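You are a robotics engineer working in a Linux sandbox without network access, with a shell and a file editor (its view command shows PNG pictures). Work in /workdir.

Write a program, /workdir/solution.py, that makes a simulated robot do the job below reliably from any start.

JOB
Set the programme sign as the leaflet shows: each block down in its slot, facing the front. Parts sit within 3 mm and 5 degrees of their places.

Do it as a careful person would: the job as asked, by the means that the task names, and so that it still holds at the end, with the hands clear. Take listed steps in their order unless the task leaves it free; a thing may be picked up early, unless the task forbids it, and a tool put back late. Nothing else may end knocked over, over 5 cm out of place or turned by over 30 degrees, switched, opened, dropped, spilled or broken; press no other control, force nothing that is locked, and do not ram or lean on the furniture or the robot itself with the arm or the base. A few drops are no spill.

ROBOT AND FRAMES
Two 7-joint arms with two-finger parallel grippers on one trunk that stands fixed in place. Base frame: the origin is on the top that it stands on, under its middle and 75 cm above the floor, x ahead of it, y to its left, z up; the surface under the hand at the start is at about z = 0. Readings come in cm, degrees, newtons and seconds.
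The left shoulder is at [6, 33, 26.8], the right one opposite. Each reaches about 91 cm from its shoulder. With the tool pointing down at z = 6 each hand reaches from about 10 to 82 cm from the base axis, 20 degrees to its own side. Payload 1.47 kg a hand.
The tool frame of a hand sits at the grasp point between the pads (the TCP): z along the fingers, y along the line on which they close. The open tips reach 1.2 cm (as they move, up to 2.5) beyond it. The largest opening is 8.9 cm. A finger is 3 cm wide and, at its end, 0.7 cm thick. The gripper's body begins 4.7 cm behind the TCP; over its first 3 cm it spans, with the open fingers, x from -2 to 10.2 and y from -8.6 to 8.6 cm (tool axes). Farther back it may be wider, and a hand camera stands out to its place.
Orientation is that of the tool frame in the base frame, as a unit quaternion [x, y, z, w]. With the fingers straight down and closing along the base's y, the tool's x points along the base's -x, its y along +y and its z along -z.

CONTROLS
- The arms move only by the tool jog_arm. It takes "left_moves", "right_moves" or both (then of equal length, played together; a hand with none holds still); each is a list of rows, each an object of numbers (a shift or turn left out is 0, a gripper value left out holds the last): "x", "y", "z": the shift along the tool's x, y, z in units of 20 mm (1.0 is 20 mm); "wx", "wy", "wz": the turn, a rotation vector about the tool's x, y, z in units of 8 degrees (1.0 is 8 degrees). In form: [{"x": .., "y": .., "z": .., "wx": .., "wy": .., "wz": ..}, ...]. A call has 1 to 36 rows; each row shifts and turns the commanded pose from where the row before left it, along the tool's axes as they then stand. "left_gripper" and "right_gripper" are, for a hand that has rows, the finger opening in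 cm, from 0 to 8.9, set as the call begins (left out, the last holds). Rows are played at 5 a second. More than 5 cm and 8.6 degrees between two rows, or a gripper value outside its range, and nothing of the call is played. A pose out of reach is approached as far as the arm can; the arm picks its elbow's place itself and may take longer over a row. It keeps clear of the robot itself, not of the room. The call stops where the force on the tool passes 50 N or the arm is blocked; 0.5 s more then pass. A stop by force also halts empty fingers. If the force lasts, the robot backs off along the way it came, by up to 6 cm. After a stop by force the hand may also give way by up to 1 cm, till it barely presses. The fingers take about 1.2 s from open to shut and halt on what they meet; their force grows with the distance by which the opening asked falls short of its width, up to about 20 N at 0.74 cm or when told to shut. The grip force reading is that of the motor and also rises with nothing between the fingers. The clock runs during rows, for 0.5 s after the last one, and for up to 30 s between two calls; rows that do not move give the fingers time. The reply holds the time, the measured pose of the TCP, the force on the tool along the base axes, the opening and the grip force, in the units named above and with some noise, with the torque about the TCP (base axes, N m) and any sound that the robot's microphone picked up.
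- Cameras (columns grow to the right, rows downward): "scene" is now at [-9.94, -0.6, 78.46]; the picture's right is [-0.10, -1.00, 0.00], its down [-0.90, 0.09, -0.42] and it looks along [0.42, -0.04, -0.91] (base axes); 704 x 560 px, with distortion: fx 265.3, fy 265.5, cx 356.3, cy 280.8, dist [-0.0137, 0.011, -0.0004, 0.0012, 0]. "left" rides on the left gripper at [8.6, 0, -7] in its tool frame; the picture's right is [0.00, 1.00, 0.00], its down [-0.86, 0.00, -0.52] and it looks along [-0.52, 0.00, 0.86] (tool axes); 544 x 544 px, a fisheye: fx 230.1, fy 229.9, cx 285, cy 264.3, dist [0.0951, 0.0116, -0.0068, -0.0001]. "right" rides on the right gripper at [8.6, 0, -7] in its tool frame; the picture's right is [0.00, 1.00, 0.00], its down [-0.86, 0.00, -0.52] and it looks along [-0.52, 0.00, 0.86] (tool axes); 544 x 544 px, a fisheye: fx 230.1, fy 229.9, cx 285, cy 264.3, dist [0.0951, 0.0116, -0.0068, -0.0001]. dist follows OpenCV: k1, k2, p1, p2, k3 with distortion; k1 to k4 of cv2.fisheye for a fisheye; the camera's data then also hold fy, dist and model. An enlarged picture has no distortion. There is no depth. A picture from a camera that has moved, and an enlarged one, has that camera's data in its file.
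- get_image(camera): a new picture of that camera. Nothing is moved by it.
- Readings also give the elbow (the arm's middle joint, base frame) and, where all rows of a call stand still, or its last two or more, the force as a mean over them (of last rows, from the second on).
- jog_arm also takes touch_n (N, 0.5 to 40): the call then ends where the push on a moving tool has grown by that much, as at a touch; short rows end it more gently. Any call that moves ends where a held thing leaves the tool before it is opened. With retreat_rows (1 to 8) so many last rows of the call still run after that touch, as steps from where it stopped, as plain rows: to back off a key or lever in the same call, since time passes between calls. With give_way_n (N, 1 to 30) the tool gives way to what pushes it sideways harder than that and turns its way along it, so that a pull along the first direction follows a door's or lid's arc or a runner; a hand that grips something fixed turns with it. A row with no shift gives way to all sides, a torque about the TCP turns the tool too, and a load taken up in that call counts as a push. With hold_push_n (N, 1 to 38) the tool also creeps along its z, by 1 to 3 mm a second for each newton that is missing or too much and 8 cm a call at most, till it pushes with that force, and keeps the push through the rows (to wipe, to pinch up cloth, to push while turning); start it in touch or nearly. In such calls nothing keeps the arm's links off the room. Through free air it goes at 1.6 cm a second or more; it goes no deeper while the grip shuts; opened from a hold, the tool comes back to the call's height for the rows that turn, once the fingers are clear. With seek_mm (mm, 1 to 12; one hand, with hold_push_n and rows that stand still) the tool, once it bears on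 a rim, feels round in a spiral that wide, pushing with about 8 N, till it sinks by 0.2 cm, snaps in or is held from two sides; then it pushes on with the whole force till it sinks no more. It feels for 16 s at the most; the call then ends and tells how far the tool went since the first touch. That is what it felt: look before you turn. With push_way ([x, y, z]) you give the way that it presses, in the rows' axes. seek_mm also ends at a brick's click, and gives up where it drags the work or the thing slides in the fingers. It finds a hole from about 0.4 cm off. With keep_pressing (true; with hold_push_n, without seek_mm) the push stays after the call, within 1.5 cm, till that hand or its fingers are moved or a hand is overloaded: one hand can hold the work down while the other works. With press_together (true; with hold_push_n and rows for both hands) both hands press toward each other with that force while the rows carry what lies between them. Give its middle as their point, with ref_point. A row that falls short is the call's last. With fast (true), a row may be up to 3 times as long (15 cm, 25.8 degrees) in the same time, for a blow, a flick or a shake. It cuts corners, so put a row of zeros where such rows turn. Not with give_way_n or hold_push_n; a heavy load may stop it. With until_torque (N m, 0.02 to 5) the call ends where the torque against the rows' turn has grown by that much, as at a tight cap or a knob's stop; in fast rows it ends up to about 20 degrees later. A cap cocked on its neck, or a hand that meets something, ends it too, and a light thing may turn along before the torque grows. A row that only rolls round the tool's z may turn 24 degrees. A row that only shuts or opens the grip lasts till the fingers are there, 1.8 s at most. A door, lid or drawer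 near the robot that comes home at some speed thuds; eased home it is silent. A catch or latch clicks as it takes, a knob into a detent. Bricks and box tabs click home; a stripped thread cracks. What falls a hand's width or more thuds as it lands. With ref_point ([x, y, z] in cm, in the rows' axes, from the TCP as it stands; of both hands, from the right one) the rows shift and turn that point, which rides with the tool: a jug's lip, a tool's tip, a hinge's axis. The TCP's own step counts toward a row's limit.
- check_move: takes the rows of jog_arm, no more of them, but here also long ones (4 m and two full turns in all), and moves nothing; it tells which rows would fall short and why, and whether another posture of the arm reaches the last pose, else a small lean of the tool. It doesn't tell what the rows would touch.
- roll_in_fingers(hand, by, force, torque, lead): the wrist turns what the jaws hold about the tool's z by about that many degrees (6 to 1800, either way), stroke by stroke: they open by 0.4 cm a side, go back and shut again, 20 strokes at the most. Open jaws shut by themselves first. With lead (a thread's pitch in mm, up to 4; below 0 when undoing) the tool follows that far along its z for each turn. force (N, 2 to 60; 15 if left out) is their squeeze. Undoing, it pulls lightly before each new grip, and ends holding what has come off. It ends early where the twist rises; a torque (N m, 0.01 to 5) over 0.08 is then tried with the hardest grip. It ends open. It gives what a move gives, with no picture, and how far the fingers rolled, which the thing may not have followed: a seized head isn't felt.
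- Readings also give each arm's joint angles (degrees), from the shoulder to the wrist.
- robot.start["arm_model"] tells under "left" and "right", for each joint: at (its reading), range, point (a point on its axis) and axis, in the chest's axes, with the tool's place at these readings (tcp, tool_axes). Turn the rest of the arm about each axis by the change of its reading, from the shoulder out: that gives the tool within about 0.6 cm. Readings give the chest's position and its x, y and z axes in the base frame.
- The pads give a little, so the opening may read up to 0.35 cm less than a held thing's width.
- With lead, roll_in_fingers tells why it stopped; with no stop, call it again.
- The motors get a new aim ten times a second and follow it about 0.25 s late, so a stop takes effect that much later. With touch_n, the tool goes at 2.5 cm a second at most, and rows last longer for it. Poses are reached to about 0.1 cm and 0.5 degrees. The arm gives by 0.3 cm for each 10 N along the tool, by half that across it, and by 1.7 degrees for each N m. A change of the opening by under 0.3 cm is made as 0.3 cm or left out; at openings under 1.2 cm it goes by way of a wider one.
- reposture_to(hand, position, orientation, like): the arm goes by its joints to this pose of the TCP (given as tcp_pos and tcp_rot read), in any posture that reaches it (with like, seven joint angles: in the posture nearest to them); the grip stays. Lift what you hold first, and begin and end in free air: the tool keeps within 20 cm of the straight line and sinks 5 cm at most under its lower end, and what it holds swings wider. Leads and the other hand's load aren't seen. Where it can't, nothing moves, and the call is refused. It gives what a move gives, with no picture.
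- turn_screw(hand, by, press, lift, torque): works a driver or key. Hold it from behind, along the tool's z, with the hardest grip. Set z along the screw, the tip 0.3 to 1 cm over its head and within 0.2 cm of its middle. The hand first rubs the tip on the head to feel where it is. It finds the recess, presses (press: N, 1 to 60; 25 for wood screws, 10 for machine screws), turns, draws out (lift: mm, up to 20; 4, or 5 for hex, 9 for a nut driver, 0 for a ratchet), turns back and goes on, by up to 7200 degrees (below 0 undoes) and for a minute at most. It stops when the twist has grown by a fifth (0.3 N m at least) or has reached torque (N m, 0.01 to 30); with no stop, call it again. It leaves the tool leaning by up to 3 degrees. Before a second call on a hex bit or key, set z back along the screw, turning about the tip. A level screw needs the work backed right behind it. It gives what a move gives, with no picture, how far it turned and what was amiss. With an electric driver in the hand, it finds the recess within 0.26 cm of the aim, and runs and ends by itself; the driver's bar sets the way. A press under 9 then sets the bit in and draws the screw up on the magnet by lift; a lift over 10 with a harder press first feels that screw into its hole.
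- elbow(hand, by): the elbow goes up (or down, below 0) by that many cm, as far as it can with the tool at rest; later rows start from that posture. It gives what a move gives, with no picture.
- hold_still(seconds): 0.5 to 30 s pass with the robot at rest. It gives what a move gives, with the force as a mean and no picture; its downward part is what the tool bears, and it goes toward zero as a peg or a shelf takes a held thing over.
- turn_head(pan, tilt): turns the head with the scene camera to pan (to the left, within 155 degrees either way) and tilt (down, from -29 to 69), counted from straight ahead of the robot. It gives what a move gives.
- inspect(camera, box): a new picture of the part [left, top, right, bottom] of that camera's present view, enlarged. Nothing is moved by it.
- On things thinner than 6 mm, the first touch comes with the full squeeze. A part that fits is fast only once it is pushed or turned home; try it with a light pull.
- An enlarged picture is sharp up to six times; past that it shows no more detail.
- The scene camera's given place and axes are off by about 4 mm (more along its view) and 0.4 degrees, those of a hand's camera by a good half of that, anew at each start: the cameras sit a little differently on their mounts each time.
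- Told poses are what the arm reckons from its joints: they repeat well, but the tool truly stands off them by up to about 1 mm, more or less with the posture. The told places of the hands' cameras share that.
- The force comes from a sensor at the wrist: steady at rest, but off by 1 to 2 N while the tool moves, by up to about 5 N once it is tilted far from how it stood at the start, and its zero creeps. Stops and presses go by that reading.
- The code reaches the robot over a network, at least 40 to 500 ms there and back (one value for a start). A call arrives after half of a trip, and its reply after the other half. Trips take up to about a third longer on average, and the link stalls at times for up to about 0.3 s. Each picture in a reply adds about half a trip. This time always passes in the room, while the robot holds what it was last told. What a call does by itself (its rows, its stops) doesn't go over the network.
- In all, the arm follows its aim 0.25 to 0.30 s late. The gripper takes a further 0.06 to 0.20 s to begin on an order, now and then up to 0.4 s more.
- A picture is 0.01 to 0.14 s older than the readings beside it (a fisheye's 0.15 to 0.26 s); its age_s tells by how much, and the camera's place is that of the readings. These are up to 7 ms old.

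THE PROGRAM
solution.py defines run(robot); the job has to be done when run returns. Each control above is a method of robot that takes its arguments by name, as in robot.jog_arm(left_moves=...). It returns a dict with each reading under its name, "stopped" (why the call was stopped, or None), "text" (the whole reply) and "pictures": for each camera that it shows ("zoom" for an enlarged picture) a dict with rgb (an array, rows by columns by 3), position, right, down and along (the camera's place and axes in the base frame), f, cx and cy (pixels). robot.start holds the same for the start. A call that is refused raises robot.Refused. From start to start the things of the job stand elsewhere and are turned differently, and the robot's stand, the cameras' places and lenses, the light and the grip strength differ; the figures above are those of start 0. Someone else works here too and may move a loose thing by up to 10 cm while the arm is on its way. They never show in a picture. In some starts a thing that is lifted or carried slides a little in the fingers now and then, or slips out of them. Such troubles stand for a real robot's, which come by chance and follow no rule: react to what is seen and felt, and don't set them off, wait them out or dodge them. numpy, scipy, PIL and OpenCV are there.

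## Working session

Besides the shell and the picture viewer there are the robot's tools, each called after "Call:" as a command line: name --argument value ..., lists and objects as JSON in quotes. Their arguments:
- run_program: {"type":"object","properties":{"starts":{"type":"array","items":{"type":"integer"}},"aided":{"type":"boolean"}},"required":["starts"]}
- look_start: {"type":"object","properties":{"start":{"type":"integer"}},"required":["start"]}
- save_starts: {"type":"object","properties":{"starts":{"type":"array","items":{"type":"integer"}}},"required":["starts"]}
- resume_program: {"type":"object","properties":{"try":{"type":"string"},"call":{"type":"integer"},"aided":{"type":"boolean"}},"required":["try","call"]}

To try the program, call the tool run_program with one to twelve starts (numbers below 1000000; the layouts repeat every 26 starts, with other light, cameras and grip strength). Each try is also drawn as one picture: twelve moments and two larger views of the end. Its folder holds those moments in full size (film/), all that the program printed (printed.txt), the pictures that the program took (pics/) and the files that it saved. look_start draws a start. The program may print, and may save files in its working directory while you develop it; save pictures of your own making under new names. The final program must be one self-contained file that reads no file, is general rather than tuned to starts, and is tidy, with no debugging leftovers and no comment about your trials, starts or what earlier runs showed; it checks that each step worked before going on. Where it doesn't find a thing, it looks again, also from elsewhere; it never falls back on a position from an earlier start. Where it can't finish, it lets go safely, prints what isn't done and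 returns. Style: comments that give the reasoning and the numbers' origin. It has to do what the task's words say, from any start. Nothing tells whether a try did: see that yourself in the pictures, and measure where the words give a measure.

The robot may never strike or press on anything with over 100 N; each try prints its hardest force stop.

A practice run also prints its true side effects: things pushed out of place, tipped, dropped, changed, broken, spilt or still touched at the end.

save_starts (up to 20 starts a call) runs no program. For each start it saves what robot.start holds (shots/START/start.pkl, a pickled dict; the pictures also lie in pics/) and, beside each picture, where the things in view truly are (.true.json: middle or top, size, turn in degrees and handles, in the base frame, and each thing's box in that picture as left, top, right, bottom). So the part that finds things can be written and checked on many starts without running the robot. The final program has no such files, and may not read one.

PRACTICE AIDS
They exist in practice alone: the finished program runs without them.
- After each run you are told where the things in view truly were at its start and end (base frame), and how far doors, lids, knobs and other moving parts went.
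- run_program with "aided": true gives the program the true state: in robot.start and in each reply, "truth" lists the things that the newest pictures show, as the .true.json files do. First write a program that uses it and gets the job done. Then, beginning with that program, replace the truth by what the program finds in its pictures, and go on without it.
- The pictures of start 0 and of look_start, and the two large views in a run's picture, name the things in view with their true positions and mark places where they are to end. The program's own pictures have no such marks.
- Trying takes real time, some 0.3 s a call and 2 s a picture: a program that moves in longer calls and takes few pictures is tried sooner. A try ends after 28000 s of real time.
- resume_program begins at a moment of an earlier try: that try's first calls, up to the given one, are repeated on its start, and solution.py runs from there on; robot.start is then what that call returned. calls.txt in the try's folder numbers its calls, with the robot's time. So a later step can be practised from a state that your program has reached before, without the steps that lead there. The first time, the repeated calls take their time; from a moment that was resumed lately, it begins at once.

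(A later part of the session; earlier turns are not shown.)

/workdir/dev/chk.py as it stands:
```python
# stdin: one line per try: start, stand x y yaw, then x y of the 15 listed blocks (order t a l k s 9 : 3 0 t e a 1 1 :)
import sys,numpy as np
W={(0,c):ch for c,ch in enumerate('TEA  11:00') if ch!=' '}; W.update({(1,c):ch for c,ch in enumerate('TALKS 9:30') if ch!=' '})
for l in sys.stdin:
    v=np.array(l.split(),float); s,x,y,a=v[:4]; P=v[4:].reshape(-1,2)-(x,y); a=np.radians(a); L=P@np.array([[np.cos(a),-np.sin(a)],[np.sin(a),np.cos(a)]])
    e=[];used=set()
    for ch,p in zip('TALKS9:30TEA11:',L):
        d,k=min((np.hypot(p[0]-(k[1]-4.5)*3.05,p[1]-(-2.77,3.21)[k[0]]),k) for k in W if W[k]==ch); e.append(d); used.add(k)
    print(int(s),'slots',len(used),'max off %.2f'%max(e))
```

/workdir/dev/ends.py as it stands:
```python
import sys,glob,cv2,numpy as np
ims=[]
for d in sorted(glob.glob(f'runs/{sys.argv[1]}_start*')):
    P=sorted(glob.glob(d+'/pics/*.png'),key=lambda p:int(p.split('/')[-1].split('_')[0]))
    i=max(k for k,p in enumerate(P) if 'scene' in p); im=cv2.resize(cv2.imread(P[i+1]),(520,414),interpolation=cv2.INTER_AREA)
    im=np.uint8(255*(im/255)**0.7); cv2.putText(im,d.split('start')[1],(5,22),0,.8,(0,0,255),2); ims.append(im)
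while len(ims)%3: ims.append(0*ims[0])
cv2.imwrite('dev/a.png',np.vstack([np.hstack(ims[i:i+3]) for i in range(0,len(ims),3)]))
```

Call:
run_program --starts '[7015,7041,7067,7093]' --aided false

```text
start 7015: the program ran to its end; ended at 728 s after 479 calls; force stops 0; side effects: none; picture: runs/042_start7015/film.png
truly, at the start (base frame, cm): stepped sign stand middle [25.8, -13.8, 3.4], turned -148.0 degrees; letter t block middle [21.1, 15.0, 3.2], turned -89.0 degrees; letter a block middle [22.0, -41.2, 3.2], turned -90.0 degrees; letter l block middle [28.4, 29.6, 3.2], turned -89.0 degrees; letter k block middle [20.9, 26.6, 3.2], turned -89.0 degrees; letter s block middle [36.0, 21.1, 3.2], turned -89.0 degrees; number nine block middle [29.5, -49.9, 3.2], turned -90.0 degrees; colon block middle [22.0, -47.0, 3.2], turned -90.0 degrees; number three block middle [29.5, -32.5, 3.2], turned -90.0 degrees; number zero block middle [37.0, -41.2, 3.2], turned -90.0 degrees; letter t block middle [36.1, 15.3, 3.2], turned -89.0 degrees; letter e block middle [28.5, 23.8, 3.2], turned -89.0 degrees; letter a block middle [22.0, -35.4, 3.2], turned -90.0 degrees; number one block middle [37.0, -35.4, 3.2], turned -90.0 degrees; number one block middle [37.0, -47.0, 3.2], turned -90.0 degrees; colon block middle [28.7, 12.2, 3.2], turned -89.0 degrees
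truly, at the end (base frame, cm): stepped sign stand middle [25.8, -13.8, 3.4], turned -148.0 degrees; letter t block middle [39.1, -9.1, 7.9], turned -148.0 degrees; letter a block middle [36.5, -10.8, 7.9], turned -148.0 degrees; letter l block middle [33.9, -12.5, 7.9], turned -148.0 degrees; letter k block middle [31.4, -14.0, 7.9], turned -148.0 degrees; letter s block middle [28.8, -15.7, 7.9], turned -148.0 degrees; number nine block middle [23.6, -18.9, 7.9], turned -148.0 degrees; colon block middle [17.8, -15.4, 3.9], turned -148.0 degrees; number three block middle [18.5, -22.2, 7.9], turned -147.0 degrees; number zero block middle [12.7, -18.7, 3.9], turned -148.0 degrees; letter t block middle [35.9, -4.1, 3.9], turned -148.0 degrees; letter e block middle [33.3, -5.7, 3.9], turned -148.0 degrees; letter a block middle [30.8, -7.3, 3.9], turned -148.0 degrees; number one block middle [23.0, -12.2, 3.9], turned -148.0 degrees; number one block middle [20.4, -13.8, 3.9], turned -147.0 degrees; colon block middle [21.0, -20.5, 7.9], turned -148.0 degrees
The sign is set.

start 7041: the program ran to its end; ended at 860 s after 479 calls; force stops 0; side effects: none; picture: runs/042_start7041/film.png
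truly, at the start (base frame, cm): stepped sign stand middle [25.8, -13.8, 3.4], turned -148.0 degrees; letter t block middle [21.1, 15.0, 3.2], turned -89.0 degrees; letter a block middle [22.0, -41.2, 3.2], turned -90.0 degrees; letter l block middle [28.4, 29.6, 3.2], turned -89.0 degrees; letter k block middle [20.9, 26.6, 3.2], turned -89.0 degrees; letter s block middle [36.0, 21.1, 3.2], turned -89.0 degrees; number nine block middle [29.5, -49.9, 3.2], turned -90.0 degrees; colon block middle [22.0, -47.0, 3.2], turned -90.0 degrees; number three block middle [29.5, -32.5, 3.2], turned -90.0 degrees; number zero block middle [37.0, -41.2, 3.2], turned -90.0 degrees; letter t block middle [36.1, 15.3, 3.2], turned -89.0 degrees; letter e block middle [28.5, 23.8, 3.2], turned -89.0 degrees; letter a block middle [22.0, -35.4, 3.2], turned -90.0 degrees; number one block middle [37.0, -35.4, 3.2], turned -90.0 degrees; number one block middle [37.0, -47.0, 3.2], turned -90.0 degrees; colon block middle [28.7, 12.2, 3.2], turned -89.0 degrees
truly, at the end (base frame, cm): stepped sign stand middle [25.8, -13.8, 3.4], turned -148.0 degrees; letter t block middle [39.1, -9.1, 7.9], turned -148.0 degrees; letter a block middle [36.5, -10.7, 7.9], turned -148.0 degrees; letter l block middle [34.0, -12.4, 7.9], turned -148.0 degrees; letter k block middle [31.4, -14.0, 7.9], turned -148.0 degrees; letter s block middle [28.7, -15.7, 7.9], turned -148.0 degrees; number nine block middle [23.6, -18.9, 7.9], turned -148.0 degrees; colon block middle [17.8, -15.4, 3.9], turned -148.0 degrees; number three block middle [18.5, -22.1, 7.9], turned -148.0 degrees; number zero block middle [12.7, -18.7, 3.9], turned -148.0 degrees; letter t block middle [35.9, -4.1, 3.9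], turned -148.0 degrees; letter e block middle [33.3, -5.7, 3.9], turned -148.0 degrees; letter a block middle [30.8, -7.3, 3.9], turned -148.0 degrees; number one block middle [23.0, -12.2, 3.9], turned -148.0 degrees; number one block middle [20.4, -13.8, 3.9], turned -148.0 degrees; colon block middle [21.0, -20.6, 7.9], turned -148.0 degrees
The sign is set.

start 7067: the program ran to its end; ended at 695 s after 478 calls; force stops 0; side effects: none; picture: runs/042_start7067/film.png
truly, at the start (base frame, cm): stepped sign stand middle [25.8, -13.8, 3.4], turned -148.0 degrees; letter t block middle [21.1, 15.0, 3.2], turned -89.0 degrees; letter a block middle [22.0, -41.2, 3.2], turned -90.0 degrees; letter l block middle [28.4, 29.6, 3.2], turned -89.0 degrees; letter k block middle [20.9, 26.6, 3.2], turned -89.0 degrees; letter s block middle [36.0, 21.1, 3.2], turned -89.0 degrees; number nine block middle [29.5, -49.9, 3.2], turned -90.0 degrees; colon block middle [22.0, -47.0, 3.2], turned -90.0 degrees; number three block middle [29.5, -32.5, 3.2], turned -90.0 degrees; number zero block middle [37.0, -41.2, 3.2], turned -90.0 degrees; letter t block middle [36.1, 15.3, 3.2], turned -89.0 degrees; letter e block middle [28.5, 23.8, 3.2], turned -89.0 degrees; letter a block middle [22.0, -35.4, 3.2], turned -90.0 degrees; number one block middle [37.0, -35.4, 3.2], turned -90.0 degrees; number one block middle [37.0, -47.0, 3.2], turned -90.0 degrees; colon block middle [28.7, 12.2, 3.2], turned -89.0 degrees
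truly, at the end (base frame, cm): stepped sign stand middle [25.8, -13.8, 3.4], turned -148.0 degrees; letter t block middle [39.1, -9.2, 7.9], turned -148.0 degrees; letter a block middle [36.5, -10.8, 7.9], turned -147.0 degrees; letter l block middle [34.0, -12.4, 7.9], turned -148.0 degrees; letter k block middle [31.4, -14.1, 7.9], turned -148.0 degrees; letter s block middle [28.8, -15.6, 7.9], turned -148.0 degrees; number nine block middle [23.6, -19.0, 7.9], turned -148.0 degrees; colon block middle [17.8, -15.4, 3.9], turned -148.0 degrees; number three block middle [18.5, -22.2, 7.9], turned -148.0 degrees; number zero block middle [12.7, -18.7, 3.9], turned -148.0 degrees; letter t block middle [35.9, -4.1, 3.9], turned -148.0 degrees; letter e block middle [33.3, -5.7, 3.9], turned -147.0 degrees; letter a block middle [30.7, -7.4, 3.9], turned -148.0 degrees; number one block middle [23.0, -12.2, 3.9], turned -148.0 degrees; number one block middle [20.4, -13.9, 3.9], turned -148.0 degrees; colon block middle [21.0, -20.5, 7.9], turned -148.0 degrees
The sign is set.

start 7093: the program ran to its end; ended at 738 s after 514 calls; force stops 0; side effects: none; picture: runs/042_start7093/film.png
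truly, at the start (base frame, cm): stepped sign stand middle [25.8, -13.8, 3.4], turned -148.0 degrees; letter t block middle [21.1, 15.0, 3.2], turned -89.0 degrees; letter a block middle [22.0, -41.2, 3.2], turned -90.0 degrees; letter l block middle [28.4, 29.6, 3.2], turned -89.0 degrees; letter k block middle [20.9, 26.6, 3.2], turned -89.0 degrees; letter s block middle [36.0, 21.1, 3.2], turned -89.0 degrees; number nine block middle [29.5, -49.9, 3.2], turned -90.0 degrees; colon block middle [22.0, -47.0, 3.2], turned -90.0 degrees; number three block middle [29.5, -32.5, 3.2], turned -90.0 degrees; number zero block middle [37.0, -41.2, 3.2], turned -90.0 degrees; letter t block middle [36.1, 15.3, 3.2], turned -89.0 degrees; letter e block middle [28.5, 23.8, 3.2], turned -89.0 degrees; letter a block middle [22.0, -35.4, 3.2], turned -90.0 degrees; number one block middle [37.0, -35.4, 3.2], turned -90.0 degrees; number one block middle [37.0, -47.0, 3.2], turned -90.0 degrees; colon block middle [28.7, 12.2, 3.2], turned -89.0 degrees
truly, at the end (base frame, cm): stepped sign stand middle [25.8, -13.8, 3.4], turned -148.0 degrees; letter t block middle [39.1, -9.2, 7.9], turned -148.0 degrees; letter a block middle [36.5, -10.8, 7.9], turned -148.0 degrees; letter l block middle [34.0, -12.4, 7.9], turned -148.0 degrees; letter k block middle [31.4, -14.0, 7.9], turned -148.0 degrees; letter s block middle [28.8, -15.7, 7.9], turned -148.0 degrees; number nine block middle [23.7, -18.9, 7.9], turned -148.0 degrees; colon block middle [17.8, -15.5, 3.9], turned -147.0 degrees; number three block middle [18.4, -22.2, 7.9], turned -148.0 degrees; number zero block middle [12.7, -18.8, 3.9], turned -148.0 degrees; letter t block middle [35.9, -4.1, 3.9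], turned -148.0 degrees; letter e block middle [33.4, -5.7, 3.9], turned -148.0 degrees; letter a block middle [30.8, -7.4, 3.9], turned -148.0 degrees; number one block middle [23.0, -12.2, 3.9], turned -147.0 degrees; number one block middle [20.5, -13.8, 3.9], turned -148.0 degrees; colon block middle [21.1, -20.6, 7.9], turned -148.0 degrees
Looking again: the block slipped out of the fingers
The sign is set.
```

```bash
cd /workdir; python3 dev/chk.py <<'E'
7015 25.8 -13.8 -148 39.1 -9.1 36.5 -10.8 33.9 -12.5 31.4 -14.0 28.8 -15.7 23.6 -18.9 17.8 -15.4 18.5 -22.2 12.7 -18.7 35.9 -4.1 33.3 -5.7 30.8 -7.3 23.0 -12.2 20.4 -13.8 21.0 -20.5
7041 25.8 -13.8 -148 39.1 -9.1 36.5 -10.7 34.0 -12.4 31.4 -14.0 28.7 -15.7 23.6 -18.9 17.8 -15.4 18.5 -22.1 12.7 -18.7 35.9 -4.1 33.3 -5.7 30.8 -7.3 23.0 -12.2 20.4 -13.8 21.0 -20.6
7067 25.8 -13.8 -148 39.1 -9.2 36.5 -10.8 34.0 -12.4 31.4 -14.1 28.8 -15.6 23.6 -19.0 17.8 -15.4 18.5 -22.2 12.7 -18.7 35.9 -4.1 33.3 -5.7 30.7 -7.4 23.0 -12.2 20.4 -13.9 21.0 -20.5
7093 25.8 -13.8 -148 39.1 -9.2 36.5 -10.8 34.0 -12.4 31.4 -14.0 28.8 -15.7 23.7 -18.9 17.8 -15.5 18.4 -22.2 12.7 -18.8 35.9 -4.1 33.4 -5.7 30.8 -7.4 23.0 -12.2 20.5 -13.8 21.1 -20.6
E
python3 dev/ends.py 042; cmp solution.py runs/042_start7093/solution.py && echo same
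for d in runs/039_* runs/040_* runs/041_* runs/042_*; do grep -H "Looking again\|Not done" $d/printed.txt; done; cat runs/0{39,40,41,42}_*/printed.txt | grep -c "The sign is set"
```

```text
7015 slots 15 max off 0.15
7041 slots 15 max off 0.17
7067 slots 15 max off 0.13
7093 slots 15 max off 0.11
same
runs/039_start5335/printed.txt:Looking again: the block slipped out of the fingers
runs/039_start5443/printed.txt:Looking again: the block slipped out of the fingers
runs/039_start5443/printed.txt:Looking again: the fingers did not close on the block
runs/039_start5443/printed.txt:Looking again: the block did not come down as it was held
runs/040_start5578/printed.txt:Looking again: the block slipped out of the fingers
runs/040_start5578/printed.txt:Looking again: the block slipped out of the fingers
runs/040_start5578/printed.txt:Looking again: the block slipped out of the fingers
runs/040_start5605/printed.txt:Looking again: the block slipped out of the fingers
runs/041_start5767/printed.txt:Looking again: there is no place to set the block down
runs/041_start5767/printed.txt:Looking again: there is no place to set the block down
runs/041_start5875/printed.txt:Looking again: the block slipped out of the fingers
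runs/041_start5875/printed.txt:Looking again: the block slipped out of the fingers
runs/042_start7093/printed.txt:Looking again: the block slipped out of the fingers
30
```

View /workdir/dev/a.png

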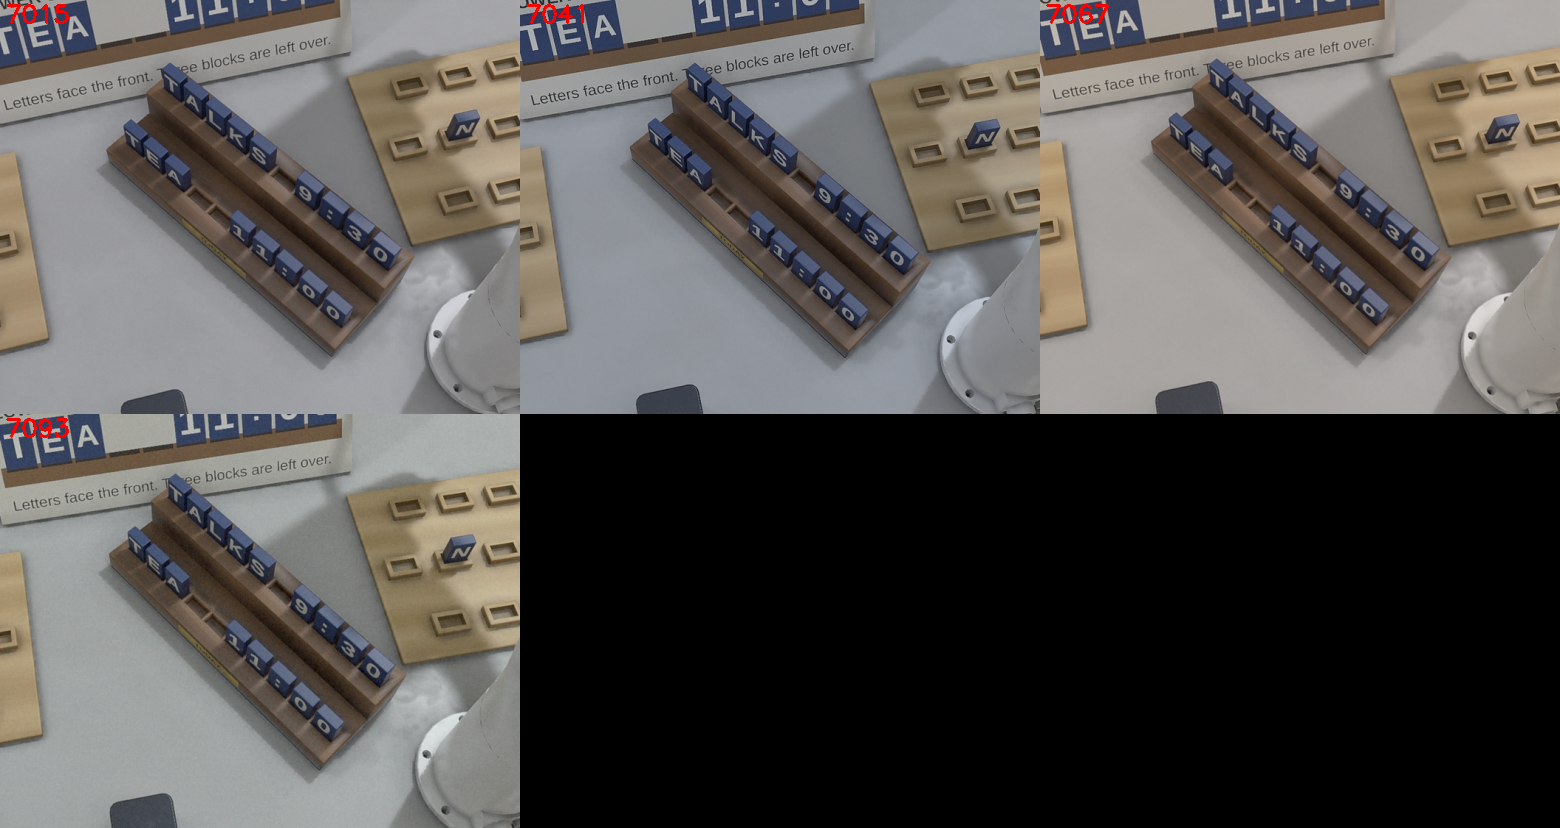

